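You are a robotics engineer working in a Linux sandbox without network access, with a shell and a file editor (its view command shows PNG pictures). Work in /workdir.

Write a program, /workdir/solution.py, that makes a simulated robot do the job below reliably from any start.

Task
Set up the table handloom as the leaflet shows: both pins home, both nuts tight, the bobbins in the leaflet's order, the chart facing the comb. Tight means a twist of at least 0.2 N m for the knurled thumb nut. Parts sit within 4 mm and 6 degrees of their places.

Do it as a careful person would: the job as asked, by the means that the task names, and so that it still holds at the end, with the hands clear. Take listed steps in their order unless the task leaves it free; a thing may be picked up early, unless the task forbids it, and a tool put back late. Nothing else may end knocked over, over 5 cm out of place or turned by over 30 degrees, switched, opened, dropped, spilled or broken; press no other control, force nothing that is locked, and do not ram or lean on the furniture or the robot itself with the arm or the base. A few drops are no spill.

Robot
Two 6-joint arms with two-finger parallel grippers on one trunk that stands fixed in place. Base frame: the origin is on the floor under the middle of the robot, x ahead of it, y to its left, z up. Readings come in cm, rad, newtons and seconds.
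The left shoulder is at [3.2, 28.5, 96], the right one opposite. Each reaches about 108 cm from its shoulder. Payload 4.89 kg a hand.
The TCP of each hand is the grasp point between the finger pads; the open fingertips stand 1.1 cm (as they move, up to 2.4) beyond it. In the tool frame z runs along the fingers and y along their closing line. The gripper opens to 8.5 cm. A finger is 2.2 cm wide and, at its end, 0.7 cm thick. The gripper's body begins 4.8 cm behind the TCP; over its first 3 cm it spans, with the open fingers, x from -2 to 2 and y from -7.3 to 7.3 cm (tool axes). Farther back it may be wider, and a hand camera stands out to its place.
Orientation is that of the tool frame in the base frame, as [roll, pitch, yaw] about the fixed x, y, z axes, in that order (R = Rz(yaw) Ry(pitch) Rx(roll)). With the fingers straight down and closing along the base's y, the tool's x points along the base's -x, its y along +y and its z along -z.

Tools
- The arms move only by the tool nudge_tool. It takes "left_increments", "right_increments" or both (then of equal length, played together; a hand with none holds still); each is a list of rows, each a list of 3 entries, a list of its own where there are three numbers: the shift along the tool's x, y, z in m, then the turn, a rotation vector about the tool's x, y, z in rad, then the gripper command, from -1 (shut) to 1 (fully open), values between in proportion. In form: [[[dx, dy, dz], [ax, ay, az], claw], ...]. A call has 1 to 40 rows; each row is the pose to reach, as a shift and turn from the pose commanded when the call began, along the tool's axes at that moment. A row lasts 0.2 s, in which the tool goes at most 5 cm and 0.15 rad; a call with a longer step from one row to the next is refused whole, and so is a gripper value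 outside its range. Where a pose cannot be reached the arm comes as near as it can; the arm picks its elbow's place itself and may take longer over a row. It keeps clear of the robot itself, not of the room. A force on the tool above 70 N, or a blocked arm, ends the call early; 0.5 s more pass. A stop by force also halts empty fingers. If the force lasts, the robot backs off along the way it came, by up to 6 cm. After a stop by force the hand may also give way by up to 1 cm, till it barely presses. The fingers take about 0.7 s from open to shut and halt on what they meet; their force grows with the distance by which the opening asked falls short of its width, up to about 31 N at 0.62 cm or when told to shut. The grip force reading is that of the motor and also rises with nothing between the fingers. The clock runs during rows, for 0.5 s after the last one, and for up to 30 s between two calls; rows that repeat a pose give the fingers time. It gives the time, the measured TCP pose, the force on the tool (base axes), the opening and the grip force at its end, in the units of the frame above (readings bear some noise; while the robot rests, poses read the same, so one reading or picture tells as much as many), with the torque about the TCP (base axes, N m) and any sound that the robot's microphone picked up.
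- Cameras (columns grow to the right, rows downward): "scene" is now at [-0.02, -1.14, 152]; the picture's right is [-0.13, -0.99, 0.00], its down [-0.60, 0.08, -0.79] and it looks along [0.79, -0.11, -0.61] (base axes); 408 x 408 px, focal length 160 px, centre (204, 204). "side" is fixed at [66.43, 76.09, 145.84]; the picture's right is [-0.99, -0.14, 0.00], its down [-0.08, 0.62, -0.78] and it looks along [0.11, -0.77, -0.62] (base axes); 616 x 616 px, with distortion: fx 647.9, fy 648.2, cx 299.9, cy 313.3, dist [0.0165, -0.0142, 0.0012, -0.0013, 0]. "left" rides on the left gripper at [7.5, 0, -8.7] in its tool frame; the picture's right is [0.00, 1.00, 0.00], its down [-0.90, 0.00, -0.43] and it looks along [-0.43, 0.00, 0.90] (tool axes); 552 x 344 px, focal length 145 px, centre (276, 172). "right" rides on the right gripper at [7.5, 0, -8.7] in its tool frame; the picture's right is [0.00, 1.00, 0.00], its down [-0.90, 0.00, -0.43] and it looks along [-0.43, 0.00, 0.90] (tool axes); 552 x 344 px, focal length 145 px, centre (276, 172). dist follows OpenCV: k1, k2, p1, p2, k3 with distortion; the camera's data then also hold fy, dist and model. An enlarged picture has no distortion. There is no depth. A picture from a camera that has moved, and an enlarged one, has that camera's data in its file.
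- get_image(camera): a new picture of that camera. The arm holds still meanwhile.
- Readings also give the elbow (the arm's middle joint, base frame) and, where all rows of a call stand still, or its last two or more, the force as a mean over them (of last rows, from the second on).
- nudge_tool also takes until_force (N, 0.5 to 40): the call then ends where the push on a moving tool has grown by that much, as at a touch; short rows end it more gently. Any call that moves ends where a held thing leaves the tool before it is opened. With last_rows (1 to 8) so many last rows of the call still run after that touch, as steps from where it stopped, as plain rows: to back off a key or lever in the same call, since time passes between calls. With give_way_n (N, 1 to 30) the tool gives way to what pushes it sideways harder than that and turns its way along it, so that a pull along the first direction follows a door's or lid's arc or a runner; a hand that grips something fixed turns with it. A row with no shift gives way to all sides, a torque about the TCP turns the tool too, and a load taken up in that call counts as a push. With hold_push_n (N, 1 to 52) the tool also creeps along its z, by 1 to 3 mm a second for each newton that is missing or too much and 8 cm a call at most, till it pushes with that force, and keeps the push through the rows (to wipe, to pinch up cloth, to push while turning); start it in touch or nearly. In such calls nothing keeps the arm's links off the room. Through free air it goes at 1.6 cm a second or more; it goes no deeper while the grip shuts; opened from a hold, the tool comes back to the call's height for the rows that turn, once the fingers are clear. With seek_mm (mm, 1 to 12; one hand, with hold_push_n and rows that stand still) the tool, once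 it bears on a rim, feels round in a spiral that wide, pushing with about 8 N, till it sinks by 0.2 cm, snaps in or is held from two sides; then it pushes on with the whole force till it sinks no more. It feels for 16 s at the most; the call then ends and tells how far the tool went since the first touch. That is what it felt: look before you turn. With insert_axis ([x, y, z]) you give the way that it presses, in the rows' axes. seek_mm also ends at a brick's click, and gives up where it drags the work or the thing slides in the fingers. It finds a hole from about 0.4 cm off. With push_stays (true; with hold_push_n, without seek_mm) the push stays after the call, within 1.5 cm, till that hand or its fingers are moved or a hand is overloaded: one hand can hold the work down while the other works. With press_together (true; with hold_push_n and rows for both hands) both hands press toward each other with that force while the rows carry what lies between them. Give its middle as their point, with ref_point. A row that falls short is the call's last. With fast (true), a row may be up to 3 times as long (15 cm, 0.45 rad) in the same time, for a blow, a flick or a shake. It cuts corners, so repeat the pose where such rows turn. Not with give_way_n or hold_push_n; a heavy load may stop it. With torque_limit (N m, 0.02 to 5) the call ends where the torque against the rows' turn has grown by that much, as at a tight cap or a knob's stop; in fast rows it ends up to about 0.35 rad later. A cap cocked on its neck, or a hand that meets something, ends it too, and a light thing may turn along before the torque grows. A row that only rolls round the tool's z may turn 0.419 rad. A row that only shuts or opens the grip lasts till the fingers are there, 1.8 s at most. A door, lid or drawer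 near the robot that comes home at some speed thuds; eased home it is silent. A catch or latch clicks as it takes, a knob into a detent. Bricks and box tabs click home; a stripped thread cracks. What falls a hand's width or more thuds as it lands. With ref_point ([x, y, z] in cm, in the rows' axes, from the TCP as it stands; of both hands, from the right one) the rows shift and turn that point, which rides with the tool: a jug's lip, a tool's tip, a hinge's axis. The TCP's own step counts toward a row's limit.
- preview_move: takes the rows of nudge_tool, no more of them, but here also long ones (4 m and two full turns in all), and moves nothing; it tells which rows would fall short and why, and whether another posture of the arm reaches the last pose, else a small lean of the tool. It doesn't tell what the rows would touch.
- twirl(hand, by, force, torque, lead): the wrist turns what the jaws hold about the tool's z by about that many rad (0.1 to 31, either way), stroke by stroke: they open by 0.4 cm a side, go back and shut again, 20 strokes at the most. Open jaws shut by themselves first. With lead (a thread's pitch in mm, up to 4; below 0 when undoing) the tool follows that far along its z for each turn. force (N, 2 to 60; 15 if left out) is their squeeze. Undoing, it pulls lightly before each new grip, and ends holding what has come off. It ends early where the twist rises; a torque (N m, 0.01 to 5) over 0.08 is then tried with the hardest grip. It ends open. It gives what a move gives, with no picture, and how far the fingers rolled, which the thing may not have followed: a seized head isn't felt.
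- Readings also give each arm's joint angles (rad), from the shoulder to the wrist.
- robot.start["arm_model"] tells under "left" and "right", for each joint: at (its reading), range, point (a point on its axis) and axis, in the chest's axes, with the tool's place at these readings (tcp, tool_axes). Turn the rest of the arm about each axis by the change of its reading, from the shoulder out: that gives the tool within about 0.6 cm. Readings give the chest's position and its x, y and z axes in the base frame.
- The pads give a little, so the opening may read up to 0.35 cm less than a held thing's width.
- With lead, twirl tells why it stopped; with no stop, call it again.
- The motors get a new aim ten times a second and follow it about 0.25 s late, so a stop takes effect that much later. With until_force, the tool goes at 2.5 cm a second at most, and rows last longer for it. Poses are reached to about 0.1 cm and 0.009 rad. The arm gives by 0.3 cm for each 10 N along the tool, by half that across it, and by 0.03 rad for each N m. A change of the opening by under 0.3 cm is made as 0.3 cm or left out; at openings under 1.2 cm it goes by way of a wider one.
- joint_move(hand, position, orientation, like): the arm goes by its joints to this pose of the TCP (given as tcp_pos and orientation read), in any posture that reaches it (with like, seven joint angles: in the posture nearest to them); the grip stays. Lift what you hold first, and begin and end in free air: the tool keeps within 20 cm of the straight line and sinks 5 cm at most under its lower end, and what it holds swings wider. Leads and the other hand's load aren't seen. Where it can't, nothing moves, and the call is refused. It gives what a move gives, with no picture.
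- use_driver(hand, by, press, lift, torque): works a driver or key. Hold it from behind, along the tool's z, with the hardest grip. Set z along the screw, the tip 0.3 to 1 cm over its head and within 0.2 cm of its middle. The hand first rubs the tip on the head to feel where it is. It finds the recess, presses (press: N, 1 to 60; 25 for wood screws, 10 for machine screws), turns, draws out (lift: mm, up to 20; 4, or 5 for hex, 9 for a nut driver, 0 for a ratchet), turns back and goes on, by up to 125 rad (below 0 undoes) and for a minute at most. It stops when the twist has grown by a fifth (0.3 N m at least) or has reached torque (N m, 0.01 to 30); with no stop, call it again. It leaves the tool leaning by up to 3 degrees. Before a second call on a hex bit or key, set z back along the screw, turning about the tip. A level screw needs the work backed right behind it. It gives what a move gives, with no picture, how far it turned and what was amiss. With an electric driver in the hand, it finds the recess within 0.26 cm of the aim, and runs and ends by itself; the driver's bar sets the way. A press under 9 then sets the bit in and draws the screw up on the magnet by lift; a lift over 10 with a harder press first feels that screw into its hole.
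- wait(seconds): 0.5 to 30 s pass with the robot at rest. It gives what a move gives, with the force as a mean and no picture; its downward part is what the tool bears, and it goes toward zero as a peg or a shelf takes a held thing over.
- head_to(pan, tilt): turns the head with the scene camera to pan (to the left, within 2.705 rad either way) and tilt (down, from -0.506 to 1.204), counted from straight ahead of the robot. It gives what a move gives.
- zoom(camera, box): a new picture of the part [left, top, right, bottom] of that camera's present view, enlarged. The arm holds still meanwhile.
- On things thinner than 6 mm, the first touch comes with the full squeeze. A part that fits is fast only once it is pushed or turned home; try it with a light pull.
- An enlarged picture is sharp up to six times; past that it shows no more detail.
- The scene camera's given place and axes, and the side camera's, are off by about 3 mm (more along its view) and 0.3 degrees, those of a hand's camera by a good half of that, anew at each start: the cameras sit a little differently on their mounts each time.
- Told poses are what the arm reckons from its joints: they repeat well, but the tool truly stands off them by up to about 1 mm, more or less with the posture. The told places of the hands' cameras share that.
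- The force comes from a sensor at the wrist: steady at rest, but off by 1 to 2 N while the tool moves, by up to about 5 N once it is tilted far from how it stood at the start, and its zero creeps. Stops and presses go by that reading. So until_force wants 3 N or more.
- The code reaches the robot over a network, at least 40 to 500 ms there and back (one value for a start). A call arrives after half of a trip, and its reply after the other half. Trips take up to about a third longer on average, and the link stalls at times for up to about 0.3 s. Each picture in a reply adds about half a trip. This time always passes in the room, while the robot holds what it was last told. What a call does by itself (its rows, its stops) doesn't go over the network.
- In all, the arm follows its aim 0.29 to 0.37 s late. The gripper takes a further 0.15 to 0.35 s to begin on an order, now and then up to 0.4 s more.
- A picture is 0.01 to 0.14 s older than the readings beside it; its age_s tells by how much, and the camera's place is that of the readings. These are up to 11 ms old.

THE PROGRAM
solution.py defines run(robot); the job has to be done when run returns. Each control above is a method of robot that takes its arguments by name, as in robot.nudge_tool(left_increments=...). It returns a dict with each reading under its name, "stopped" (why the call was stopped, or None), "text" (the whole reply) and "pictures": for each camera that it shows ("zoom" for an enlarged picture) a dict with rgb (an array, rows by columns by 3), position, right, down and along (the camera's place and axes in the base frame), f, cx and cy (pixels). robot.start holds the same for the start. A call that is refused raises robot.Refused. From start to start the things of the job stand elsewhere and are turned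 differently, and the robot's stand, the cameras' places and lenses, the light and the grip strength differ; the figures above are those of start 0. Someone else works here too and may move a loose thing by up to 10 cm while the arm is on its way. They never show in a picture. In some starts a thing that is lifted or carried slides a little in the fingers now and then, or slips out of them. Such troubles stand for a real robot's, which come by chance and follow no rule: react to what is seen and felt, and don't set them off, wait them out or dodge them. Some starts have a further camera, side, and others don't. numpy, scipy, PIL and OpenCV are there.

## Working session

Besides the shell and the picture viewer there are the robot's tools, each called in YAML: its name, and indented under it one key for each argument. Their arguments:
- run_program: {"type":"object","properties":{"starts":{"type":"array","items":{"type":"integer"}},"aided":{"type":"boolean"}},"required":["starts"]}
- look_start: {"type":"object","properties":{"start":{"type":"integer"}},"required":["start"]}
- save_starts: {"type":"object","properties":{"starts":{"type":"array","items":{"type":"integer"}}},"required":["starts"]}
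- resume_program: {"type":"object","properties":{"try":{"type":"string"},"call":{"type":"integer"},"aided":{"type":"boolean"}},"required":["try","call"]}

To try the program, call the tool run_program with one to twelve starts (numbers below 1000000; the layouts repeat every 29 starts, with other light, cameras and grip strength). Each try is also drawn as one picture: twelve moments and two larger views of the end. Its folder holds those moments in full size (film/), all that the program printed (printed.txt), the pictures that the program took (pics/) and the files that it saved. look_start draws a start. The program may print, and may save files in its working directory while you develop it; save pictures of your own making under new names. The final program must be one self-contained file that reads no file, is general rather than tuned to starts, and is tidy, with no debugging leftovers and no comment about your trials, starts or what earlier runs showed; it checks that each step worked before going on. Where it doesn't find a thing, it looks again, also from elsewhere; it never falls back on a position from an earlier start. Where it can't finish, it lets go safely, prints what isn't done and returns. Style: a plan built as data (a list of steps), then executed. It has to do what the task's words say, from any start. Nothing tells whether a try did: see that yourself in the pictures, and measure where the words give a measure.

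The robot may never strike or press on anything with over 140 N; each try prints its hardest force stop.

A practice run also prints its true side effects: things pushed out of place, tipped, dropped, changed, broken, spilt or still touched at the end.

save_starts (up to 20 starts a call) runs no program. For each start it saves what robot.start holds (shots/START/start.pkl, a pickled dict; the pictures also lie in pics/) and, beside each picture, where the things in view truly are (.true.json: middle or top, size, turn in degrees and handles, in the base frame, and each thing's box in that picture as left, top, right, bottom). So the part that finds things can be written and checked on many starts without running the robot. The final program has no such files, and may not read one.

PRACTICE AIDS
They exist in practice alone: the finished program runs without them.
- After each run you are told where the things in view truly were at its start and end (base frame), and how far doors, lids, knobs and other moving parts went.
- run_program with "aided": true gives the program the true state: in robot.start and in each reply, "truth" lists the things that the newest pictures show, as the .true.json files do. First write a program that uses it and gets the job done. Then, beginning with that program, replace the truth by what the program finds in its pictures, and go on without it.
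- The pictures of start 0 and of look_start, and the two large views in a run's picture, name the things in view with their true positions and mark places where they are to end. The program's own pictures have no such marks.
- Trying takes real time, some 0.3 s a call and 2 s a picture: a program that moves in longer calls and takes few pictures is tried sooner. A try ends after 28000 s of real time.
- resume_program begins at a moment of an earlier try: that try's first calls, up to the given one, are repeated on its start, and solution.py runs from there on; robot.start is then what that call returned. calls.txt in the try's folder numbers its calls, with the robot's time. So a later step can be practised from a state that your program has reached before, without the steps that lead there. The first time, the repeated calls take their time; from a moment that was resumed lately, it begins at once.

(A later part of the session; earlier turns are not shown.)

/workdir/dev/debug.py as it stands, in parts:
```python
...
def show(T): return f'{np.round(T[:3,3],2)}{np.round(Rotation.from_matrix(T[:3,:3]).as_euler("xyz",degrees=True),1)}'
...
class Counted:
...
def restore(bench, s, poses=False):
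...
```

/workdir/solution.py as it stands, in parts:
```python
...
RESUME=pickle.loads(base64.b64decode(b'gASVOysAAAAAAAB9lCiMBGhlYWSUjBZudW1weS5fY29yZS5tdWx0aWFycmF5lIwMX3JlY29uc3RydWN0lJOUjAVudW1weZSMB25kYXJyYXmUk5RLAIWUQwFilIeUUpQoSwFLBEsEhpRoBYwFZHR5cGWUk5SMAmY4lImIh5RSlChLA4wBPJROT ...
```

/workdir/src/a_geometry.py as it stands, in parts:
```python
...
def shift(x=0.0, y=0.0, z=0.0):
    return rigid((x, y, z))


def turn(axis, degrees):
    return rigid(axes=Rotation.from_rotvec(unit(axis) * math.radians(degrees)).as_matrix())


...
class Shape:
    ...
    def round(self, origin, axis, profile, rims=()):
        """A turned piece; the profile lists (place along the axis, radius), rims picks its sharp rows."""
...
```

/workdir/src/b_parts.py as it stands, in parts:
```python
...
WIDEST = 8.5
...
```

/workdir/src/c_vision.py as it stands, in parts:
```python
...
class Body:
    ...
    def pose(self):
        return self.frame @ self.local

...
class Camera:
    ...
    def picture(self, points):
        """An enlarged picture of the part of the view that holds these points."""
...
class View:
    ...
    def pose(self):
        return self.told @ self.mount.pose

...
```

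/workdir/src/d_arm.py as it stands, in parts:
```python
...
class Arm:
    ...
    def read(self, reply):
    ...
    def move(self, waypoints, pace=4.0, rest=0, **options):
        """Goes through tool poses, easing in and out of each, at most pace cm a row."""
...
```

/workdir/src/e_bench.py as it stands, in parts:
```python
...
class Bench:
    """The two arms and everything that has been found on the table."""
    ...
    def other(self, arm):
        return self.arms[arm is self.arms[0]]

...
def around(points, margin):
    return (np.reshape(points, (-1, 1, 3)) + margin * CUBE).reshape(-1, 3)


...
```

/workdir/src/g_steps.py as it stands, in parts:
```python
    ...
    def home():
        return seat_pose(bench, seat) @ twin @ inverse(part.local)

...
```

```bash
cd /workdir; cat dev/debug.py dev/stub0.py dev/exp1.py dev/build.py; cat dev/dry.py dev/fake.py
```

```text
# ==== DEV ONLY
import os, pickle, time, traceback
np.set_printoptions(precision=2, suppress=True, linewidth=200)
def show(T): return f'{np.round(T[:3,3],2)}{np.round(Rotation.from_matrix(T[:3,:3]).as_euler("xyz",degrees=True),1)}'
_count = [0]
def overlay(view, sightings, up=1.0):
    im = cv2.resize(view.rgb, None, fx=up, fy=up, interpolation=cv2.INTER_CUBIC); im = (255*(im/255.)**0.7).astype(np.uint8)
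    for s in sightings:
        if s.view is view:
            for p, n, w in zip(view.project(carry(s.thing.pose, s.points)), s.normals, s.misses()[1]):
                q = (p+0.5)*up-0.5; t = n[::-1]*(1,-1)*1.2
                cv2.line(im, tuple(((q-t)*16).astype(int)), tuple(((q+t)*16).astype(int)), (0,255,0) if w > .4 else (255,0,255), 1, cv2.LINE_AA, 4)
    return im
_adjust = adjust
QUIET = [0]
def adjust(free, seen, views, others, *a, **k):
    before = [b.pose.copy() for b in free]
    r = _adjust(free, seen, views, others, *a, **k)
    if QUIET[0]: return r
    _count[0] += 1
    print(f'  fit{_count[0]}', '; '.join(f'{b.name or "cam"} {b.support:.2f} d{carry(b.pose,b.pivot)-carry(p,b.pivot)}{np.degrees(to_twist(b.pose@inverse(p))[3:]).round(1)}' for b, p in zip(free, before)))
    if not os.environ.get('NOPIC'):
        ims = [overlay(v, r) for v in views[:6]]; h = max(i.shape[0] for i in ims)
        cv2.imwrite(f'fit{_count[0]:03d}.jpg', np.hstack([np.pad(i, ((0,h-i.shape[0]),(0,3),(0,0))) for i in ims])[..., ::-1], [cv2.IMWRITE_JPEG_QUALITY, 85])
    return r
_move = Arm.move
def _logged(self, waypoints, *a, **k):
    r = _move(self, waypoints, *a, **k); T = waypoints[-1]
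    if k.get('until_force') or k.get('hold_push_n') or k.get('torque_limit') or self.stopped or VERBOSE:
        print(f'  t{r["time_s"]} {self.name} -> {show(T)} err{self.pose[:3,3]-T[:3,3]} F{self.force} M{self.torque} gap{self.gap} {self.stopped or ""}')
    return r
Arm.move = _logged
VERBOSE = False
class Counted:
    def __init__(self, robot):
        self.robot, self.start, self.n = robot, dict(robot.start), 0
        if 'left' not in (self.start.get('pictures') or {}) or 'scene' not in self.start['pictures']:
            self.start['pictures'] = {c: robot.get_image(camera=c)['pictures'][c] for c in ('left', 'right', 'scene')}; self.n = 3
    def __getattr__(self, name):
        f = getattr(self.robot, name)
        if name == 'Refused': return f
        def call(**k):
            self.n += 1; r = f(**k)
            for line in r.get('text', '').split('\n'):
                if 'sound' in line.lower() or 'heard' in line.lower(): print('  SOUND', line[:200])
            return r
        return call
def why(bench, arm, tool):
    names = ['room'] + [t.name for t in bench.things if t is not arm.load] + ['ohand', 'owrist', 'ofore']
    load = [(arm.load.shape, tool @ arm.load.local)] if arm.load else []
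    out = []
    for mn, m in zip(['hand', 'wrist', 'fore', 'load'], arm.limbs(tool) + load):
        for n, o in zip(names, bench.obstacles(arm, arm.load)):
            r = Bench.room([m], [o], 1.8)
            if r < 1.8: out.append(f'{mn}/{n} {r:.2f}')
    p = arm.posture(tool)
    print('   at', show(tool), np.array(p[:4]) if p else None, out)
_route = Bench.route
def _r(self, arm, target, m):
    r = _route(self, arm, target, m)
    if r is None: why(self, arm, arm.pose); why(self, arm, target)
    elif VERBOSE: print('  route', [p[:3,3].round() for p in r])
    return r
Bench.route = _r
BENCH = [None]; PICS = [0]
_binit = Bench.__init__
def _bi(self, robot): _binit(self, robot); BENCH[0] = self
Bench.__init__ = _bi
_vinit = View.__init__
def _vi(self, picture, *a):
    _vinit(self, picture, *a); self.key = (np.round(picture['position'], 2).tolist(), round(float(picture['f']), 1), round(float(picture['cx']), 1), round(float(picture['cy']), 1))
View.__init__ = _vi
KINDS = {k.name: k for k in globals().copy().values() if isinstance(k, Kind)}
def dump_body(bench, t):
    ref = lambda a: None if a is None else next((arm.name for arm in bench.arms if arm.hand is a), None) or bench.things.index(a)
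    return dict(name=t.name, kind=t.kind and t.kind.name, local=t.local, prior=t.prior, anchor=ref(t.anchor), spread=t.spread, pivot=t.pivot,
                extra={k: v for k, v in vars(t).items() if k not in ('name', 'kind', 'local', 'prior', 'anchor', 'spread', 'pivot', 'shape')})
def snapshot(bench):
    return dict(head=bench.head.mount.pose, things=[dump_body(bench, t) for t in bench.things], loom={k: bench.things.index(t) for k, t in bench.loom.items()},
                arms=[dict(pose=a.pose, gap=a.gap, claw=a.claw, mount=a.camera.mount.pose, load=a.load and bench.things.index(a.load)) for a in bench.arms],
                extra={k: v for k, v in vars(bench).items() if k in ('colours', 'order')})
def other_shape(name):
    return {'base': base_shape, 'tray': holder_tray_shape, 'rack': rack_tray_shape, 'leaflet': lambda: Shape(2).box((0,1),(0,42),(0,30)).finish()}[name]()
def restore(bench, s, poses=False):
    bench.things = [Body(np.eye(4), ASTRAY, KINDS[d['kind']].shape if d['kind'] else other_shape(d['name']), d['name'], KINDS.get(d['kind'])) for d in s['things']]
    for t, d in zip(bench.things, s['things']):
        t.local, t.prior, t.spread, t.pivot = d['local'], d['prior'], d['spread'], d['pivot']; vars(t).update(d['extra'])
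        a = d['anchor']; t.anchor = None if a is None else bench.arms[a == 'right'].hand if isinstance(a, str) else bench.things[a]
    bench.loom = {k: bench.things[i] for k, i in s['loom'].items()}; vars(bench).update(s['extra'])
    bench.head.mount.put(s.get('head', bench.head.mount.pose), HEAD_CAMERA)
    for a, d in zip(bench.arms, s['arms']):
        a.claw = d['claw']; a.camera.mount.put(d['mount'], HAND_CAMERA); a.load = None if d['load'] is None else bench.things[d['load']]
        if poses: a.hand.local, a.gap = d['pose'], d['gap']
_adjust2 = adjust
def adjust(free, seen, views, others, *a, **k):
    bench = BENCH[0]
    if not QUIET[0] and bench and all(t in bench.things for t in seen) and not os.environ.get('NOPIC'):
        s = snapshot(bench); s.update(free=[bench.things.index(t) for t in free if t in bench.things], seen=[bench.things.index(t) for t in seen],
            views=[(v.key, v.mount.pose, v.mount in free) for v in views])
        pickle.dump(s, open(f'fit{_count[0]+1:03d}.pkl', 'wb'))
    return _adjust2(free, seen, views, others, *a, **k)

def seed0(bench):
    L=shift(73.9,23.19,74)@turn(Z,-94.85); R=shift(80.58,-38.885,74)@turn(Z,4.85-90)
    def add(kind,pose): bench.things.append(Body(pose,ON_TABLE,kind.shape,kind.name,kind))
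    base=Body(shift(80.55,-7,74)@turn(Z,-90),STANDING,base_shape(),'base'); bench.loom['base']=base
    bench.things+=[base,Body(L,ON_TABLE,holder_tray_shape(),'tray'),Body(R,ON_TABLE,rack_tray_shape(),'rack')]
    for x in(4.5,-8.5): add(UPRIGHT,L@shift(x,16.23,.6))
    for x in(8.5,-5): add(PIN,L@shift(x,-6.3,1.4)@turn(Z,90))
    add(COMB,L@shift(7.5,7.73,.6)); add(CHART,L@shift(-6.03,7.73,.6))
    for x in(-2.03,10.5): add(NUT,L@shift(x,13.74,.6))
    for x in(-11,-6.6,-2.2,2.2,6.6,11): add(BOBBIN,L@shift(x,0,.6))
    add(RAIL,shift(85.15,-28.66,75.6)@turn(Z,1.2)); add(BEAM,shift(80.15,-33.9,76.7)@turn(Z,4.85)); add(BEAM,shift(80.57,-38.885,76.7)@turn(Z,4.85))
    add(ROD,shift(80.94,-43.37,76.1)@turn(Z,4.85)); add(ROD,shift(88.6,-49.2,75.9)@turn(Z,-159))
    bench.things.append(Body(shift(98.1,-15.8,74.8)@turn(Z,-11.4)@turn(Y,30),shape=Shape(2).box((0,1),(0,42),(0,30)).finish(),name='leaflet'))
    bench.arms[0].camera.mount.put(shift(-.024,-.115,.064)@turn(X,-.33)@turn(Z,.06),HAND_CAMERA)
    bench.arms[1].camera.mount.put(shift(.03,0,-.05)@turn(X,.19)@turn(Y,-.04)@turn(Z,-.04),HAND_CAMERA)
RESUME=None
def run(robot):
    robot=Counted(robot)
    bench=Bench(robot); seed0(bench)
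    if RESUME: restore(bench,RESUME)
    bench.base.put(bench.base.pose,STANDING)
    for a in bench.arms*(not RESUME): bench.park(a)
    if not RESUME: v=View(bench.head.picture(around([80,-5,78],35)),bench.head.mount,bench.limbs()); adjust([bench.head.mount],bench.things[:-1],[v],bench.things,(0.8,0.5,0.3,0.15,0.08,0.04))
    try:
        for seat in SEATS:
            if seat.name in bench.loom: continue
            print('==',seat.name,'call',robot.n,round(time.process_time()))
            pickle.dump(snapshot(bench),open(f'state_{robot.n}.pkl','wb'))
            install(bench,seat)
    except Trouble as e: print('TROUBLE',e)
    pickle.dump(snapshot(bench),open(f'state_{robot.n}.pkl','wb')); print('end call',robot.n)

def run(robot):
    robot=Counted(robot); bench=Bench(robot); restore(bench,RESUME)
    seat=Seat('left nut',NUT,[('left upright',(0,0,POST_LENGTH+RAIL_THICKNESS))],[(0,0,3.2),(0,0,1.4)])
    part=[t for t in bench.things if t.kind is NUT][0]
    source, goal = Stop(bench, part, part.pose), seat_stop(bench, seat, part)
    arm,grip = best_hold([(arm, grip) for arm in bench.arms for grip in part.kind.grips], [source, goal])
    twin = inverse(goal.pose) @ goal.best(arm, grip)[1]
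    pick(bench, arm, grip, source)
    home = line_up(bench, arm, seat, twin)
    arm.move([shift(z=1.4)@home],pace=.5)
    arm.move([shift(z=0.3)@home],pace=.12,until_force=4)
    print('home',show(home),'above',arm.pose[2,3]-home[2,3],'call',robot.n)
    pickle.dump(dict(snapshot(bench),home=home),open(f'state_{robot.n}.pkl','wb'))
    r=arm.read(robot.wait(seconds=0.5)); print(arm.force)
    top=[around(home[:3,3]-1.5*Z,2.5)]
    bench.watch(arm,top[0])
    for by in (1.0,3.0,6.0,6.0):
        r=arm.read(robot.twirl(hand=arm.name,by=by,lead=1.0,torque=0.3))
        print(r['text'].replace('\n',' | ')[:900]); print('above',arm.pose[2,3]-home[2,3],show(arm.pose))
        bench.other(arm).camera.picture(top[0])
# build.py [extra files...] [-r state.pkl]
import sys,glob,base64
args=sys.argv[1:]; tail=''
if '-r' in args:
    i=args.index('-r'); tail=f"\nimport base64\nRESUME=pickle.loads(base64.b64decode({base64.b64encode(open(args[i+1],'rb').read())!r}))\n"; del args[i:i+2]
open('/workdir/solution.py','w').write(''.join(open(f).read() for f in sorted(glob.glob('/workdir/src/*.py'))+args)+tail)
import sys,glob
sys.path.insert(0,'/workdir/dev')
for _f in sorted(glob.glob('/workdir/src/*.py'))+['/workdir/dev/debug.py','/workdir/dev/stub0.py']: exec(compile(open(_f).read(),_f,'exec'),globals())
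from fake import Fake
os.chdir('/tmp')
Bench.look=lambda *a,**k:[type('V',(),{'mount':None})]
adjust=lambda *a,**k:None
VERBOSE=len(sys.argv)>1
run(Fake(0))
# kinematic dry run without pictures
import numpy as np,pickle
from scipy.spatial.transform import Rotation
class Fake:
    def __init__(s,start): s.start=pickle.load(open(f'/workdir/shots/{start}/start.pkl','rb')); s.r=dict(s.start); s.r['stopped']=None; s.r['text']=''; s.width=0
    def nudge_tool(s,**k):
        for h in('left','right'):
            rows=k.get(h+'_increments')
            if not rows: continue
            assert len(rows)<=40
            p=np.zeros(3);q=Rotation.identity()
            for d,a,g in rows:
                assert np.linalg.norm(np.array(d)-p)<=.05 and (Rotation.from_rotvec(a)*q.inv()).magnitude()<=.15
                p=np.array(d);q=Rotation.from_rotvec(a)
            R=Rotation.from_euler('xyz',s.r[h+'_orientation'])
            s.r[h+'_tcp_pos']=np.array(s.r[h+'_tcp_pos'])+100*R.apply(p); s.r[h+'_orientation']=(R*q).as_euler('xyz')
            old=s.r[h+'_finger_gap']; key=h+'g'
            if g>-1: s.r[h+'_finger_gap']=(g+1)*4.25
            elif s.r.get(key,1)>-1: s.r[h+'_finger_gap']=old-1.4
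            s.r[key]=g; s.r['time_s']=round(s.r['time_s']+.2*len(rows)+.7,1)
        return dict(s.r)
```

```bash
cd /workdir; ls runs/012_start0 runs/012_start0/pics | head -70; tail -30 runs/012_start0/calls.txt | cut -c1-260; grep -o "chest position.*" runs/012_start0/printed.txt | head; awk '{print length($0)}' runs/012_start0/printed.txt; sed -n 7p runs/012_start0/printed.txt | cut -c590-
```

```text
runs/012_start0:
calls.txt
film
film.png
fit001.jpg
fit001.pkl
fit002.jpg
fit002.pkl
pics
printed.txt
solution.py
state_17.pkl

runs/012_start0/pics:
235_zoom.json
235_zoom.png
236_left.json
236_left.png
237_right.json
237_right.png
238_scene.json
238_scene.png
242_zoom.json
242_zoom.png
249_zoom.json
249_zoom.png
250_zoom.json
250_zoom.png
251_zoom.json
251_zoom.png
255_zoom.json
255_zoom.png
256_zoom.json
256_zoom.png
258_zoom.json
258_zoom.png
261_zoom.json
261_zoom.png
264_zoom.json
264_zoom.png
267_zoom.json
267_zoom.png
192 393.4 s zoom
193 393.9 s zoom
194 394.3 s get_image
195 394.7 s get_image
196 395.2 s get_image
197 400.7 s nudge_tool
198 404.5 s nudge_tool
199 406.8 s nudge_tool
200 407.1 s zoom
201 408.6 s nudge_tool
202 411.3 s nudge_tool
203 413.4 s nudge_tool
204 415.3 s nudge_tool
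205 421.2 s nudge_tool
206 421.4 s zoom
207 421.9 s zoom
208 422.4 s zoom
209 425.1 s nudge_tool
210 428.7 s nudge_tool
211 429.9 s wait
212 430.2 s zoom
213 430.7 s zoom
214 437.7 s twirl
215 438.0 s zoom
216 447.5 s twirl
217 447.8 s zoom
218 484.3 s twirl
219 484.6 s zoom
220 513.4 s twirl
221 513.7 s zoom
chest position: [0.01, 0.0, 95.99] | chest axes: [[1.0, 0.0, 0.0], [0.0, 1.0, 0.0], [0.0, 0.0, 1.0]] | head pan, tilt: [-0.133, 0.656] | fingers rolled: 0.995 | stro
chest position: [0.01, 0.0, 95.99] | chest axes: [[1.0, 0.0, 0.0], [0.0, 1.0, 0.0], [0.0, 0.0, 1.0]] | head pan, tilt: [-0.133, 0.656] | fingers rolled: 3.002 | strokes: 2
chest position: [0.01, 0.0, 95.99] | chest axes: [[1.0, 0.0, 0.0], [0.0, 1.0, 0.0], [0.0, 0.0, 1.0]] | head pan, tilt: [-0.133, 0.656] | fingers rolled: 6.004 | 
chest position: [0.01, 0.0, 95.99] | chest axes: [[1.0, 0.0, 0.0], [0.0, 1.0, 0.0], [0.0, 0.0, 1.0]] | head pan, tilt: [-0.133, 0.656] | fingers rolled: 6.004 | s
49
128
242
293
82
19
900
69
900
66
900
68
900
69
gap: 4.0 | right_finger_force: 0.1 | right_joint angles: [-0.565, 0.11, 0.0, 1.752, 1.819, 0.995, -0.503] | right_elbow: [10.3, -43.89, 138.21] | chest position: [0.01, 0.0, 95.99] | chest axes: [[1.0, 0.0, 0.0], [0.0, 1.0, 0.0], [0.0, 0.0, 1.0]] | head pan, tilt: [-0.133, 0.656] | fingers rolled: 0.995 | stro
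```

```bash
cd /workdir; cat dev/mont.py; python3 dev/mont.py v/a.png 3 0.8 runs/012_start0/pics/{249,255,258,261,264,267}_zoom.png
```

```text
import sys
from PIL import Image, ImageDraw
def mont(files,out,cols,scale=1.0,labels=None,crop=None):
    ims=[Image.open(f).convert('RGB') if isinstance(f,str) else Image.fromarray(f) for f in files]
    if crop: ims=[i.crop(crop) for i in ims]
    ims=[i.resize((int(i.width*scale),int(i.height*scale)),Image.LANCZOS) for i in ims]
    w=max(i.width for i in ims);h=max(i.height for i in ims)
    rows=(len(ims)+cols-1)//cols
    M=Image.new('RGB',(w*cols,h*rows))
    for k,i in enumerate(ims):
        if labels: ImageDraw.Draw(i).text((3,3),str(labels[k]),fill=(255,255,0))
        M.paste(i,((k%cols)*w,(k//cols)*h))
    M.save(out)
if __name__=='__main__':
    out,cols,scale=sys.argv[1],int(sys.argv[2]),float(sys.argv[3])
    fs=sys.argv[4:]
    mont(fs,out,cols,scale,[f[-30:] for f in fs])
```

```bash
cd /workdir; python3 dev/mont.py v/a.png 3 0.8 runs/012_start0/pics/{249,255,258,261,264,267}_zoom.png; ls -la v/a.png
```

```text
-rw-r--r-- 1 agent agent 1193311 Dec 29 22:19 v/a.png
```

View /workdir/v/a.png

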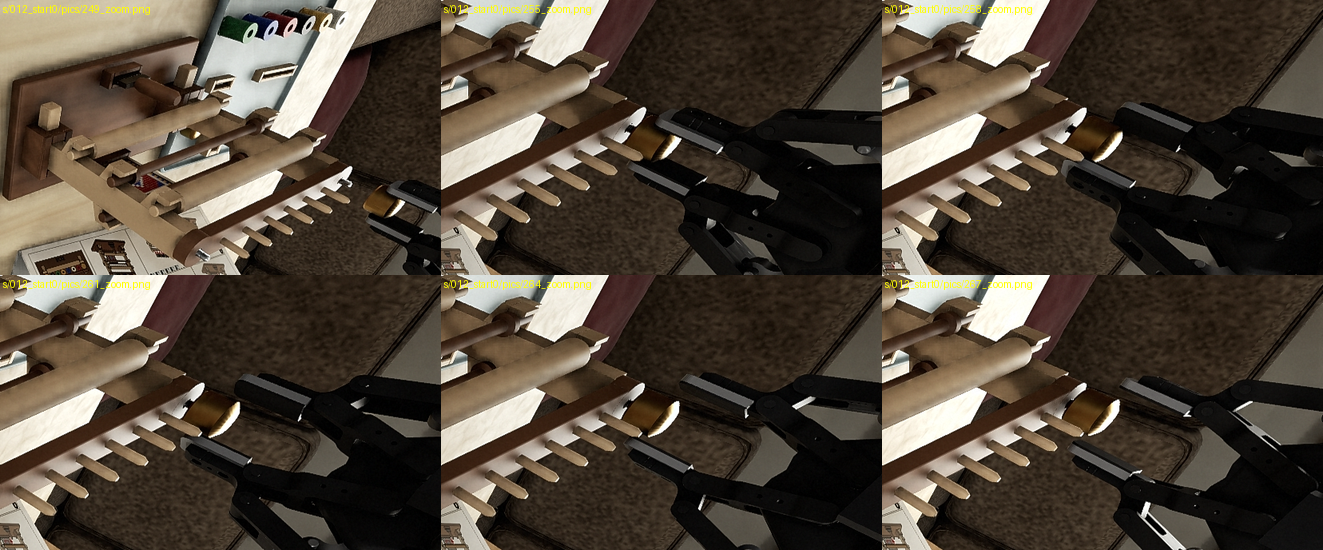

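```bash
cd /workdir; cat > dev/exp2.py <<'E'

def run(robot):
    robot=Counted(robot); bench=Bench(robot); restore(bench,RESUME)
    arm=bench.arms[0]; home=RESUME['home']; arm.claw=-1
    top=around(home[:3,3]-1.5*Z,2.5)
    print('home',show(home),'now',show(arm.pose))
    def say(r):
        print({k:v for k,v in r.items() if k not in('text','pictures') and not k.startswith(('right_','chest','head','left_elbow','left_tcp','left_ori'))})
        print('above',round(arm.pose[2,3]-home[2,3],2),show(arm.pose))
    for by in (12.0,12.0,12.0,12.0,12.0):
        r=arm.read(robot.twirl(hand=arm.name,by=by,lead=1.0,torque=0.3)); say(r)
        print([l for l in r['text'].split('\n') if not l.startswith(('left_','right_','chest','head','time'))])
        bench.other(arm).camera.picture(top)
        if r.get('stopped'): break
E
python3 dev/build.py dev/debug.py dev/exp2.py -r runs/012_start0/state_17.pkl
python3 - <<'E'
import numpy as np,cv2
ims=[cv2.imread(f'/workdir/runs/012_start0/pics/{n}_zoom.png')[110:230,200:340] for n in (255,258,261,264,267)]
cv2.imwrite('/workdir/v/a.png',cv2.resize(np.hstack(ims),None,fx=2,fy=2,interpolation=cv2.INTER_CUBIC))
E
```

```text
(no output)
```

resume_program:
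  try: "012_start0"
  call: 211
  aided: true

```text
start 0: the program ran to its end; ended at 596 s after 9 calls; force stops 0; side effects: none; picture: runs/013_start0/film.png
truly, at the start (base frame, cm): loom base middle [80.5, -7.0, 76.6], turned -90.0 degrees; locking pin middle [68.1, 30.1, 75.4], turned -5.0 degrees; loom upright middle [89.7, 17.3, 85.7], turned -95.0 degrees; locking pin middle [67.0, 16.7, 75.4], turned -5.0 degrees; loom upright middle [90.7, 30.3, 85.7], turned -95.0 degrees; warp beam middle [80.1, -33.9, 76.7], turned 5.0 degrees; warp beam middle [80.5, -38.9, 76.7], turned 5.0 degrees; head rail middle [85.1, -28.7, 77.4], turned 1.0 degrees; heddle rod middle [88.6, -49.2, 75.9], turned -159.0 degrees; red wool bobbin middle [73.7, 20.9, 76.4], turned -95.0 degrees; blue wool bobbin middle [73.3, 16.6, 76.4], turned -95.0 degrees; yellow wool bobbin middle [74.4, 29.7, 76.4], turned -95.0 degrees; cream wool bobbin middle [74.8, 34.1, 76.4], turned -95.0 degrees; green wool bobbin middle [73.0, 12.2, 76.4], turned -95.0 degrees; black wool bobbin middle [74.1, 25.3, 76.4], turned -95.0 degrees; carpet chart middle [82.0, 28.5, 79.6], turned -95.0 degrees
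truly, at the end (base frame, cm): loom base middle [80.5, -7.0, 76.6], turned -90.0 degrees; locking pin middle [79.6, -17.5, 77.3], turned -90.0 degrees; loom upright middle [80.5, 3.3, 86.9], turned -90.0 degrees; locking pin middle [79.6, 3.4, 77.3], turned -90.0 degrees; loom upright middle [80.6, -17.6, 86.9], turned -90.0 degrees; warp beam middle [78.4, -7.1, 82.5], turned -90.0 degrees; warp beam middle [78.4, -7.2, 92.9], turned -90.0 degrees; head rail middle [80.6, -7.3, 97.6], turned 90.0 degrees; heddle rod middle [82.6, -7.1, 87.9], turned 90.0 degrees; red wool bobbin middle [73.7, 20.9, 76.4], turned -95.0 degrees; blue wool bobbin middle [73.3, 16.6, 76.4], turned -95.0 degrees; yellow wool bobbin middle [74.4, 29.7, 76.4], turned -95.0 degrees; cream wool bobbin middle [74.8, 34.1, 76.4], turned -95.0 degrees; green wool bobbin middle [73.0, 12.2, 76.4], turned -95.0 degrees; black wool bobbin middle [74.1, 25.3, 76.4], turned -95.0 degrees; carpet chart middle [86.2, -7.0, 80.8], turned -90.0 degrees
t_torque': [0.11, -0.05, 0.0], 'left_finger_gap': 0.0, 'left_finger_force': 25.5, 'left_joint angles': [0.312, 0.918, 0.0, 0.548, 1.466, 1.56, 0.265], 'fingers rolled': 4.328, 'strokes': 3, 'truth': [{'name': 'loom base', 'centre': [80.5, -7.0, 76.6], 'size': [27.0, 14.4, 5.2], 'yaw': -90.0, 'tilt': 0, 'foot_top_z': [74.0, 79.2]}, {'name': 'locking pin', 'centre': [79.6, -17.5, 77.3], 'size': [1.6, 8.0, 1.6], 'yaw': -90.0, 'tilt': 0, 'foot_top_z': [76.5, 78.1]}, {'name': 'loom upright', 'centre': [80.5, 3.3, 86.9], 'size': [1.6, 6.6, 22.2], 'yaw': -90.0, 'tilt': 1, 'foot_top_z': [75.8, 98.0]}, {'name': 'locking pin', 'centre': [79.6, 3.4, 77.3], 'size': [1.6, 8.0, 1.6], 'yaw': -90.0, 'tilt': 0, 'foot_top_z': [76.5, 78.1]}, {'name': 'loom upright', 'centre':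 [80.6, -17.6, 86.9], 'size': [1.6, 6.6, 22.2], 'yaw': -90.0, 'tilt': 1, 'foot_top_z': [75.8, 98.0]}, {'name': 'warp beam', 'centre': [78.4, -7.1, 82.5], 'size': [23.8, 2.2, 2.2], 'yaw': -90.0, 'tilt': 22, 'foot_top_z': [81.1, 83.9]}, {'name': 'warp beam', 'centre': [78.4, -7.2, 92.9], 'size': [23.8, 2.2, 2.2], 'yaw': -90.0, 'tilt': 22, 'foot_top_z': [91.5, 94.3]}, {'name': 'head rail', 'centre': [80.5, -7.3, 97.6], 'size': [24.1, 3.1, 3.6], 'yaw': 90.0, 'tilt': 0, 'foot_top_z': [95.8, 99.4]}, {'name': 'heddle rod', 'centre': [82.6, -7.1, 87.9], 'size': [23.8, 1.8, 1.8], 'yaw': 90.0, 'tilt': 23, 'foot_top_z': [86.7, 89.1]}, {'name': 'red wool bobbin', 'centre': [73.7, 20.9, 76.4], 'size': [2.4, 2.4, 3.6], 'yaw': -95.0, 'tilt': 0, 'foot_top_z': [74.6, 78.2]}, {'name': 'blue wool bobbin', 'centre': [73.3, 16.6, 76.4], 'size': [2.4, 2.4, 3.6], 'yaw': -95.0, 'tilt': 0, 'foot_top_z': [74.6, 78.2]}, {'name': 'yellow wool bobbin', 'centre': [74.4, 29.7, 76.4], 'size': [2.4, 2.4, 3.6], 'yaw': -95.0, 'tilt': 0, 'foot_top_z': [74.6, 78.2]}, {'name': 'cream wool bobbin', 'centre': [74.8, 34.1, 76.4], 'size': [2.4, 2.4, 3.6], 'yaw': -95.0, 'tilt': 0, 'foot_top_z': [74.6, 78.2]}, {'name': 'green wool bobbin', 'centre': [73.0, 12.2, 76.4], 'size': [2.4, 2.4, 3.6], 'yaw': -95.0, 'tilt': 0, 'foot_top_z': [74.6, 78.2]}, {'name': 'black wool bobbin', 'centre': [74.1, 25.3, 76.4], 'size': [2.4, 2.4, 3.6], 'yaw': -95.0, 'tilt': 0, 'foot_top_z': [74.6, 78.2]}, {'name': 'carpet chart', 'centre': [86.2, -7.0, 80.8], 'size': [8.0, 0.4, 10.0], 'yaw': -90.0, 'tilt': 0, 'foot_top_z': [75.8, 85.8]}]}
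above 1.56 [ 80.55   3.58 101.67][-179.4   -0.2  177.3]
['fingers rolled: 4.328', 'strokes: 3', 'stopped: the grip shut on nothing']
```

```bash
cd /workdir; sed "s/'truth': .*//" runs/013_start0/printed.txt | cut -c1-500; ls runs/013_start0/pics; python3 dev/mont.py v/a.png 3 0.8 $(ls runs/013_start0/pics/*zoom.png | tail -3)
```

```text
home [ 80.5    3.47 100.11][-179.8   -0.9  -89.9] now [ 80.48   3.46 100.73][180.  -1. -90.]
{'stopped': None, 'time_s': 481.4, 'left_contact_force': [-0.4, -0.3, 0.1], 'left_mean force': [-0.48, -0.21, 0.05], 'left_wrist_torque': [0.02, -0.05, 0.0], 'left_finger_gap': 4.08, 'left_finger_force': 0.1, 'left_joint angles': [0.311, 0.922, 0.0, 0.564, 1.475, 1.557, -1.791], 'fingers rolled': 12.008, 'strokes': 6, 
above 0.73 [ 80.49   3.62 100.84][-179.6    0.9   59.5]
['fingers rolled: 12.008', 'strokes: 6']
{'stopped': None, 'time_s': 549.7, 'left_contact_force': [-0.7, 0.1, -0.4], 'left_mean force': [-0.67, 0.11, -0.12], 'left_wrist_torque': [-0.02, -0.07, 0.01], 'left_finger_gap': 4.08, 'left_finger_force': 0.1, 'left_joint angles': [0.312, 0.92, 0.0, 0.562, 1.475, 1.56, -2.33], 'fingers rolled': 12.008, 'strokes': 7, 
above 0.84 [ 80.53   3.65 100.95][179.8   0.7  28.6]
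['fingers rolled: 12.008', 'strokes: 7']
{'stopped': 'the grip shut on nothing', 'time_s': 595.0, 'left_contact_force': [-0.5, -0.4, 0.6], 'left_mean force': [-0.79, 0.43, 1.98], 'left_wrist_torque': [0.11, -0.05, 0.0], 'left_finger_gap': 0.0, 'left_finger_force': 25.5, 'left_joint angles': [0.312, 0.918, 0.0, 0.548, 1.466, 1.56, 0.265], 'fingers rolled': 4.328, 'strokes': 3, 
above 1.56 [ 80.55   3.58 101.67][-179.4   -0.2  177.3]
['fingers rolled: 4.328', 'strokes: 3', 'stopped: the grip shut on nothing']
257_left.json
257_left.png
258_right.json
258_right.png
259_scene.json
259_scene.png
262_zoom.json
262_zoom.png
265_zoom.json
265_zoom.png
268_zoom.json
268_zoom.png
```

View /workdir/v/a.png

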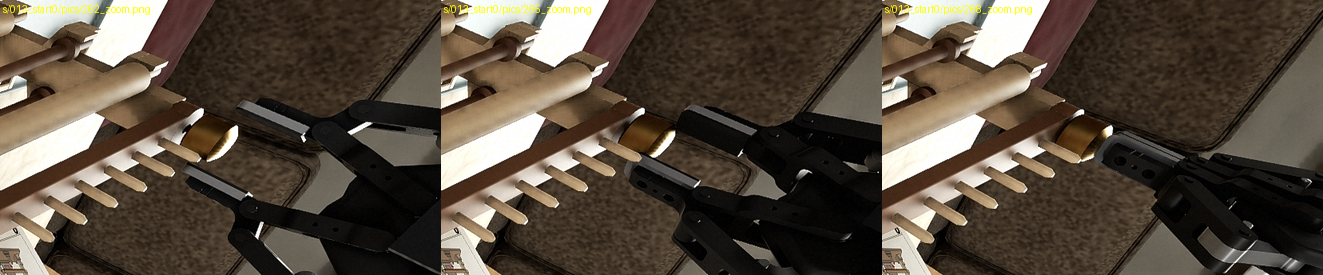

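```bash
cd /workdir; cat > dev/exp2.py <<'E'

def run(robot):
    robot=Counted(robot); bench=Bench(robot); restore(bench,RESUME)
    arm=bench.arms[0]; home=RESUME['home']; arm.claw=-1
    top=around(home[:3,3]-1.5*Z,2.5)
    print('home',show(home),'now',show(arm.pose))
    def say(r):
        print(r['time_s'],'above',round(arm.pose[2,3]-home[2,3],2),show(arm.pose),arm.force,arm.torque,arm.gap,[l for l in r['text'].split('\n') if not l.startswith(('left_','right_','chest','head','time','truth'))])
    r=arm.read(robot.twirl(hand=arm.name,by=1.0,lead=1.0,torque=0.3)); say(r)
    tight=0
    for k in range(26):
        arm.claw=2*3.8/WIDEST-1
        arm.move([shift(z=max(0.6-0.032*k,0.1))@home@turn(Z,-57)])
        r=arm.read(robot.twirl(hand=arm.name,by=2.0,lead=1.0,torque=0.3)); say(r)
        if k%4==3 or r.get('stopped'): bench.other(arm).camera.picture(top)
        tight+=bool(r.get('stopped')) or r['fingers rolled']<1.8
        if tight>=3: break
    print('call',robot.n)
E
python3 dev/build.py dev/debug.py dev/exp2.py -r runs/012_start0/state_17.pkl
```

```text
(no output)
```

resume_program:
  try: "012_start0"
  call: 211

```text
start 0: the program ran to its end; ended at 744 s after 53 calls; force stops 0; side effects: none; picture: runs/014_start0/film.png
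truly, at the start (base frame, cm): loom base middle [80.5, -7.0, 76.6], turned -90.0 degrees; locking pin middle [68.1, 30.1, 75.4], turned -5.0 degrees; loom upright middle [89.7, 17.3, 85.7], turned -95.0 degrees; locking pin middle [67.0, 16.7, 75.4], turned -5.0 degrees; loom upright middle [90.7, 30.3, 85.7], turned -95.0 degrees; warp beam middle [80.1, -33.9, 76.7], turned 5.0 degrees; warp beam middle [80.5, -38.9, 76.7], turned 5.0 degrees; head rail middle [85.1, -28.7, 77.4], turned 1.0 degrees; heddle rod middle [88.6, -49.2, 75.9], turned -159.0 degrees; red wool bobbin middle [73.7, 20.9, 76.4], turned -95.0 degrees; blue wool bobbin middle [73.3, 16.6, 76.4], turned -95.0 degrees; yellow wool bobbin middle [74.4, 29.7, 76.4], turned -95.0 degrees; cream wool bobbin middle [74.8, 34.1, 76.4], turned -95.0 degrees; green wool bobbin middle [73.0, 12.2, 76.4], turned -95.0 degrees; black wool bobbin middle [74.1, 25.3, 76.4], turned -95.0 degrees; carpet chart middle [82.0, 28.5, 79.6], turned -95.0 degrees
truly, at the end (base frame, cm): loom base middle [80.5, -7.0, 76.6], turned -90.0 degrees; locking pin middle [79.6, -17.5, 77.3], turned -90.0 degrees; loom upright middle [80.5, 3.5, 86.9], turned -91.0 degrees; locking pin middle [79.6, 3.4, 77.3], turned -90.0 degrees; loom upright middle [80.5, -17.5, 86.9], turned -90.0 degrees; warp beam middle [78.4, -7.1, 82.5], turned -90.0 degrees; warp beam middle [78.5, -7.0, 92.9], turned -90.0 degrees; head rail middle [80.6, -7.0, 97.6], turned 90.0 degrees; heddle rod middle [82.7, -7.0, 87.9], turned 90.0 degrees; red wool bobbin middle [73.7, 20.9, 76.4], turned -95.0 degrees; blue wool bobbin middle [73.3, 16.6, 76.4], turned -95.0 degrees; yellow wool bobbin middle [74.4, 29.7, 76.4], turned -95.0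 degrees; cream wool bobbin middle [74.8, 34.1, 76.4], turned -95.0 degrees; green wool bobbin middle [73.0, 12.2, 76.4], turned -95.0 degrees; black wool bobbin middle [74.1, 25.3, 76.4], turned -95.0 degrees; carpet chart middle [86.2, -7.0, 80.8], turned -90.0 degrees
1][-179.    -0.5 -147.5] [-0.58  0.22  0.44] [-0.04 -0.1   0.  ] 4.08 ['fingers rolled: 2.007', 'strokes: 2']
536.4 above 0.31 [ 80.55   3.47 100.42][-179.2   -0.1 -147.6] [-1.13 -0.34 -0.15] [ 0.07 -0.13 -0.01] 4.08 ['fingers rolled: 2.007', 'strokes: 2']
550.3 above 0.35 [ 80.55   3.54 100.46][-179.4   -0.4 -147.6] [-0.88 -0.28 -0.25] [ 0.03 -0.11  0.  ] 4.05 ['fingers rolled: 2.007', 'strokes: 2']
564.7 above 0.31 [ 80.47   3.54 100.42][-178.9   -0.1 -147.6] [-0.27  0.03 -0.11] [0.02 0.02 0.  ] 4.08 ['fingers rolled: 2.007', 'strokes: 2']
578.6 above 0.35 [ 80.49   3.49 100.46][-179.1   -0.5 -147.4] [-0.85 -0.42 -0.8 ] [ 0.06 -0.03 -0.02] 4.05 ['fingers rolled: 2.007', 'strokes: 2']
593.2 above 0.22 [ 80.47   3.54 100.33][-179.1   -0.3 -147.2] [-0.91 -0.62  0.22] [ 0.14 -0.09  0.  ] 4.13 ['fingers rolled: 2.007', 'strokes: 2']
607.1 above 0.25 [ 80.46   3.54 100.36][-178.9   -0.4 -147.7] [-0.8  -0.17 -0.07] [ 0.06 -0.03  0.  ] 4.08 ['fingers rolled: 2.007', 'strokes: 2']
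622.1 above 0.19 [ 80.55   3.46 100.3 ][-179.3   -0.7 -147.6] [-0.72 -0.21  0.64] [ 0.07 -0.08  0.  ] 4.13 ['fingers rolled: 2.007', 'strokes: 2']
636.1 above 0.16 [ 80.47   3.46 100.27][-179.2    0.  -147.4] [-1.4  -0.19  0.34] [ 0.07 -0.18  0.  ] 4.05 ['fingers rolled: 2.007', 'strokes: 2']
650.4 above 0.15 [ 80.41   3.61 100.26][-179.1   -0.5 -147.5] [-1.1  -0.23  0.14] [ 0.07 -0.14  0.  ] 4.08 ['fingers rolled: 2.007', 'strokes: 2']
664.3 above 0.11 [ 80.5    3.52 100.22][-179.3   -0.2 -147.5] [-0.87 -0.52  0.57] [ 0.08 -0.09  0.  ] 4.05 ['fingers rolled: 2.007', 'strokes: 2']
679.1 above 0.05 [ 80.49   3.6  100.16][-179.1   -0.4 -147.6] [-1.21 -0.42  1.12] [ 0.04 -0.17  0.02] 4.08 ['fingers rolled: 2.007', 'strokes: 2']
693.4 above 0.02 [ 80.39   3.41 100.13][-178.8   -0.3 -147.6] [-0.96 -0.13  0.18] [ 0.   -0.12  0.01] 4.08 ['fingers rolled: 2.007', 'strokes: 2']
713.5 above 0.1 [ 80.5    3.5  100.21][179.6  -0.4 -66.9] [-1.06 -0.14  0.18] [ 0.03 -0.15  0.01] 4.05 ['fingers rolled: 0.768', 'strokes: 2', 'stopped: the twist at the wrist rose to the torque asked for']
729.3 above 0.11 [ 80.48   3.5  100.22][179.5  -0.4 -39.2] [-0.44 -0.47  0.35] [ 0.09 -0.04 -0.01] 4.0 ['fingers rolled: 0.017', 'strokes: 2', 'stopped: the twist at the wrist rose to the torque asked for']
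743.8 above 0.13 [ 80.49   3.48 100.24][179.4  -0.7 -39. ] [-0.71 -0.13 -0.49] [ 0.03 -0.07  0.01] 4.0 ['fingers rolled: 0.017', 'strokes: 2', 'stopped: the twist at the wrist rose to the torque asked for']
call 53
```

```bash
cd /workdir; head -c 1500 dev/summ.txt; echo; cat dev/geo.py; python3 - <<'E'
import pickle,numpy as np
np.set_printoptions(precision=1,suppress=True,linewidth=200)
for s in list(range(0,32,3))+[58,87]:
    d=pickle.load(open(f'/workdir/shots/{s}/start.pkl','rb'))
    print(s,d['left_tcp_pos'],d['right_tcp_pos'],d['head pan, tilt'],d['chest position'],np.array(d['pictures']['scene']['position']),round(d['pictures']['scene']['f']),round(d['pictures']['left']['f']),list(d['pictures']))
E
ls runs/005_start0/pics | grep png | tr '\n' ' '
```

```text
== 0 ['scene', 'right', 'left', 'side'] [62.25, 16.78, 102.38] [55.87, -33.62, 109.99] [0.01, 0.0, 95.99] [-0.133, 0.656]
    black wool bobbin [74.1, 25.3, 76.4] [2.4, 2.4, 3.6] -95.0 0 [74.6, 78.2] 
    blue wool bobbin [73.3, 16.6, 76.4] [2.4, 2.4, 3.6] -95.0 0 [74.6, 78.2] 
    carpet chart [82.0, 28.5, 79.6] [8.0, 0.4, 10.0] -95.0 0 [74.6, 84.6] 
    cream wool bobbin [74.8, 34.1, 76.4] [2.4, 2.4, 3.6] -95.0 0 [74.6, 78.2] 
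    green wool bobbin [73.0, 12.2, 76.4] [2.4, 2.4, 3.6] -95.0 0 [74.6, 78.2] 
    head rail [85.1, -28.7, 77.4] [24.1, 3.1, 3.6] 1.0 0 [75.6, 79.2] 
    heddle rod [88.6, -49.2, 75.9] [23.8, 1.8, 1.8] -159.0 0 [75.0, 76.8] 
    locking pin [67.0, 16.7, 75.4] [1.6, 8.0, 1.6] -5.0 0 [74.6, 76.2] 
    locking pin [68.1, 30.1, 75.4] [1.6, 8.0, 1.6] -5.0 0 [74.6, 76.2] 
    loom base [80.5, -7.0, 76.6] [27.0, 14.4, 5.2] -90.0 0 [74.0, 79.2] 
    loom upright [89.7, 17.3, 85.7] [1.6, 6.6, 22.2] -95.0 0 [74.6, 96.8] 
    loom upright [90.7, 30.3, 85.7] [1.6, 6.6, 22.2] -95.0 0 [74.6, 96.8] 
    red wool bobbin [73.7, 20.9, 76.4] [2.4, 2.4, 3.6] -95.0 0 [74.6, 78.2] 
    warp beam [80.1, -33.9, 76.7] [23.8, 2.2, 2.2] 5.0 0 [75.6, 77.8] 
    warp beam [80.5, -38.9, 76.7] [23.8, 2.2, 2.2] 5.0 0 [75.6, 77.8] 
    yellow wool bobbin [74.4, 29.7, 76.4] [2.4, 2.4, 3.6] -95.0 0 [74.6, 78.2] 
== 1 ['scene', 'right', 'left', 'side'] [71.59, 35.39, 102.42] [52.08, -20.79, 109.47] [-0.0, -0.01, 95.99] [-0.049, 0.6]
    black wool bobbin [80.5, 29.9, 76.4] [2.4, 2.4, 3.
import json,numpy as np
from PIL import Image
def cam(f):
    c=json.load(open(f.replace('.png','.json')))
    for k in('position','right','down','along'): c[k]=np.array(c[k])
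    c['rgb']=np.array(Image.open(f).convert('RGB')); return c
def ray(c,u,v):
    d=c['right']*(u-c['cx'])/c['f']+c['down']*(v-c['cy'])/c.get('fy',c['f'])+c['along']; return d/np.linalg.norm(d)
def onz(c,u,v,z):
    d=ray(c,u,v); return c['position']+d*(z-c['position'][2])/d[2]
def tri(obs):
    A=np.zeros((3,3));b=np.zeros(3)
    for c,u,v in obs:
        d=ray(c,u,v);M=np.eye(3)-np.outer(d,d);A+=M;b+=M@c['position']
    return np.linalg.solve(A,b)
def proj(c,p):
    d=np.asarray(p,float)-c['position']; z=d@c['along']
    return np.stack([c['cx']+c['f']*(d@c['right'])/z,c['cy']+c.get('fy',c['f'])*(d@c['down'])/z],-1)
import cv2
def ortho(c,o,ex,ey,xr,yr,s=40,grid=1.0,gamma=0.7):
    ex=np.array(ex,float);ey=np.array(ey,float)
    xs=np.arange(xr[0],xr[1],1/s); ys=np.arange(yr[1],yr[0],-1/s)
    X,Y=np.meshgrid(xs,ys); P=np.array(o)+X[...,None]*ex+Y[...,None]*ey
    uv=proj(c,P).astype(np.float32)-0.5
    im=cv2.remap(c['rgb'],uv[...,0],uv[...,1],cv2.INTER_CUBIC)
    im=(255*(im/255.)**gamma).astype(np.uint8); ov=im.copy()
    for x in np.arange(np.ceil(xr[0]/grid)*grid,xr[1],grid):
        u=int(round((x-xr[0])*s)); cv2.line(ov,(u,0),(u,im.shape[0]),(0,255,255),1)
    for y in np.arange(np.ceil(yr[0]/grid)*grid,yr[1],grid):
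        v=int(round((yr[1]-y)*s)); cv2.line(ov,(0,v),(im.shape[1],v),(0,255,255),1)
    im=cv2.addWeighted(im,0.7,ov,0.3,0)
    for x in np.arange(np.ceil(xr[0]/grid)*grid,xr[1],grid):
        u=int(round((x-xr[0])*s)); cv2.putText(im,f'{x:g}',(u+1,10),0,0.35,(255,255,0),1)
    for y in np.arange(np.ceil(yr[0]/grid)*grid,yr[1],grid):
        v=int(round((yr[1]-y)*s)); cv2.putText(im,f'{y:g}',(0,v-2),0,0.35,(255,255,0),1)
    return im
def hcat(ims):
    h=max(i.shape[0] for i in ims); return np.hstack([np.pad(i,((0,h-i.shape[0]),(0,4),(0,0))) for i in ims])
def vcat(ims):
    w=max(i.shape[1] for i in ims); return np.vstack([np.pad(i,((0,4),(0,w-i.shape[1]),(0,0))) for i in ims])
def save(im,f='v/a.png'): Image.fromarray(im).save(f)
0 [62.25, 16.78, 102.38] [55.87, -33.62, 109.99] [-0.133, 0.656] [0.01, 0.0, 95.99] [ -0.   -1.1 152. ] 160 145 ['scene', 'right', 'left', 'side']
3 [61.08, 22.66, 103.58] [65.78, -27.74, 107.29] [-0.082, 0.593] [0.01, 0.0, 96.02] [  0.2  -0.7 152.5] 169 145 ['scene', 'right', 'left', 'side']
6 [53.08, 18.1, 104.3] [61.76, -36.35, 111.32] [-0.063, 0.745] [0.0, 0.0, 95.99] [ -0.3  -0.5 151.2] 173 145 ['scene', 'right', 'left', 'side']
9 [53.08, 17.98, 103.98] [70.79, -33.48, 102.66] [-0.021, 0.719] [-0.01, 0.01, 95.99] [ -0.2  -0.2 151.4] 153 145 ['scene', 'right', 'left', 'side']
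12 [51.83, 21.39, 103.78] [67.21, -30.84, 108.39] [-0.106, 0.665] [0.0, 0.01, 96.01] [ -0.   -0.9 151.9] 157 145 ['scene', 'right', 'left', 'side']
15 [52.47, 19.71, 108.29] [57.06, -24.3, 106.49] [-0.129, 0.548] [0.01, 0.0, 95.99] [  0.3  -1.2 152.9] 177 145 ['scene', 'right', 'left', 'side']
18 [58.64, 28.8, 110.98] [49.33, -26.63, 110.58] [-0.012, 0.642] [-0.0, 0.0, 96.0] [  0.1  -0.1 152.1] 158 145 ['scene', 'right', 'left', 'side']
21 [54.9, 11.18, 112.16] [54.7, -35.56, 101.92] [-0.105, 0.576] [0.0, 0.0, 96.0] [  0.3  -0.9 152.7] 172 145 ['scene', 'right', 'left', 'side']
24 [62.61, 27.65, 102.18] [52.57, -19.36, 110.49] [0.023, 0.834] [0.0, 0.01, 95.98] [ -0.7   0.2 150.5] 195 145 ['scene', 'right', 'left', 'side']
27 [52.46, 28.93, 101.88] [56.1, -23.22, 103.66] [-0.01, 0.785] [-0.01, -0.01, 95.98] [ -0.5  -0.1 150.9] 176 145 ['scene', 'right', 'left', 'side']
30 [51.43, 22.23, 106.26] [61.26, -24.12, 102.39] [-0.033, 0.721] [0.0, 0.0, 96.01] [ -0.2  -0.3 151.4] 178 145 ['scene', 'right', 'left', 'side']
58 [54.35, 13.65, 107.5] [63.84, -28.76, 107.97] [-0.148, 0.621] [-0.0, 0.01, 96.0] [  0.1  -1.3 152.3] 175 145 ['scene', 'right', 'left', 'side']
87 [57.73, 17.89, 101.33] [62.26, -29.32, 108.77] [0.0, 0.738] [0.0, 0.0, 96.0] [ -0.3  -0.  151.3] 172 145 ['scene', 'right', 'left', 'side']
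000_left.png 000_right.png 000_scene.png 000_side.png 005_zoom.png 006_zoom.png 007_zoom.png 008_zoom.png 009_zoom.png 010_zoom.png 011_zoom.png 012_zoom.png 013_zoom.png 014_zoom.png 015_zoom.png 016_zoom.png 020_zoom.png 021_zoom.png 022_zoom.png 024_zoom.png 025_zoom.png 027_zoom.png 028_zoom.png 029_zoom.png 030_zoom.png 032_zoom.png 034_zoom.png 035_zoom.png 036_zoom.png 038_zoom.png 039_zoom.png 042_zoom.png 043_zoom.png 044_zoom.png 045_zoom.png 046_zoom.png 049_zoom.png 050_zoom.png 051_zoom.png 052_zoom.png 053_zoom.png 055_zoom.png 056_zoom.png 058_zoom.png 059_zoom.png 060_zoom.png 062_zoom.png 064_zoom.png 065_zoom.png 066_zoom.png 067_zoom.png 071_zoom.png 072_zoom.png 073_zoom.png 074_zoom.png 075_zoom.png 076_zoom.png 077_zoom.png 079_zoom.png 080_zoom.png 082_zoom.png 083_zoom.png 084_zoom.png 085_zoom.png 086_zoom.png 087_zoom.png 089_zoom.png 090_zoom.png 091_zoom.png 093_zoom.png 094_zoom.png 095_zoom.png 097_zoom.png 098_zoom.png 099_zoom.png 100_zoom.png 101_zoom.png 102_zoom.png 105_zoom.png 106_zoom.png 107_zoom.png 108_zoom.png 109_zoom.png 110_zoom.png 111_zoom.png 112_zoom.png 113_zoom.png 116_zoom.png 117_zoom.png 118_zoom.png 119_zoom.png 120_zoom.png 121_zoom.png 122_zoom.png 123_zoom.png 124_zoom.png 
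```

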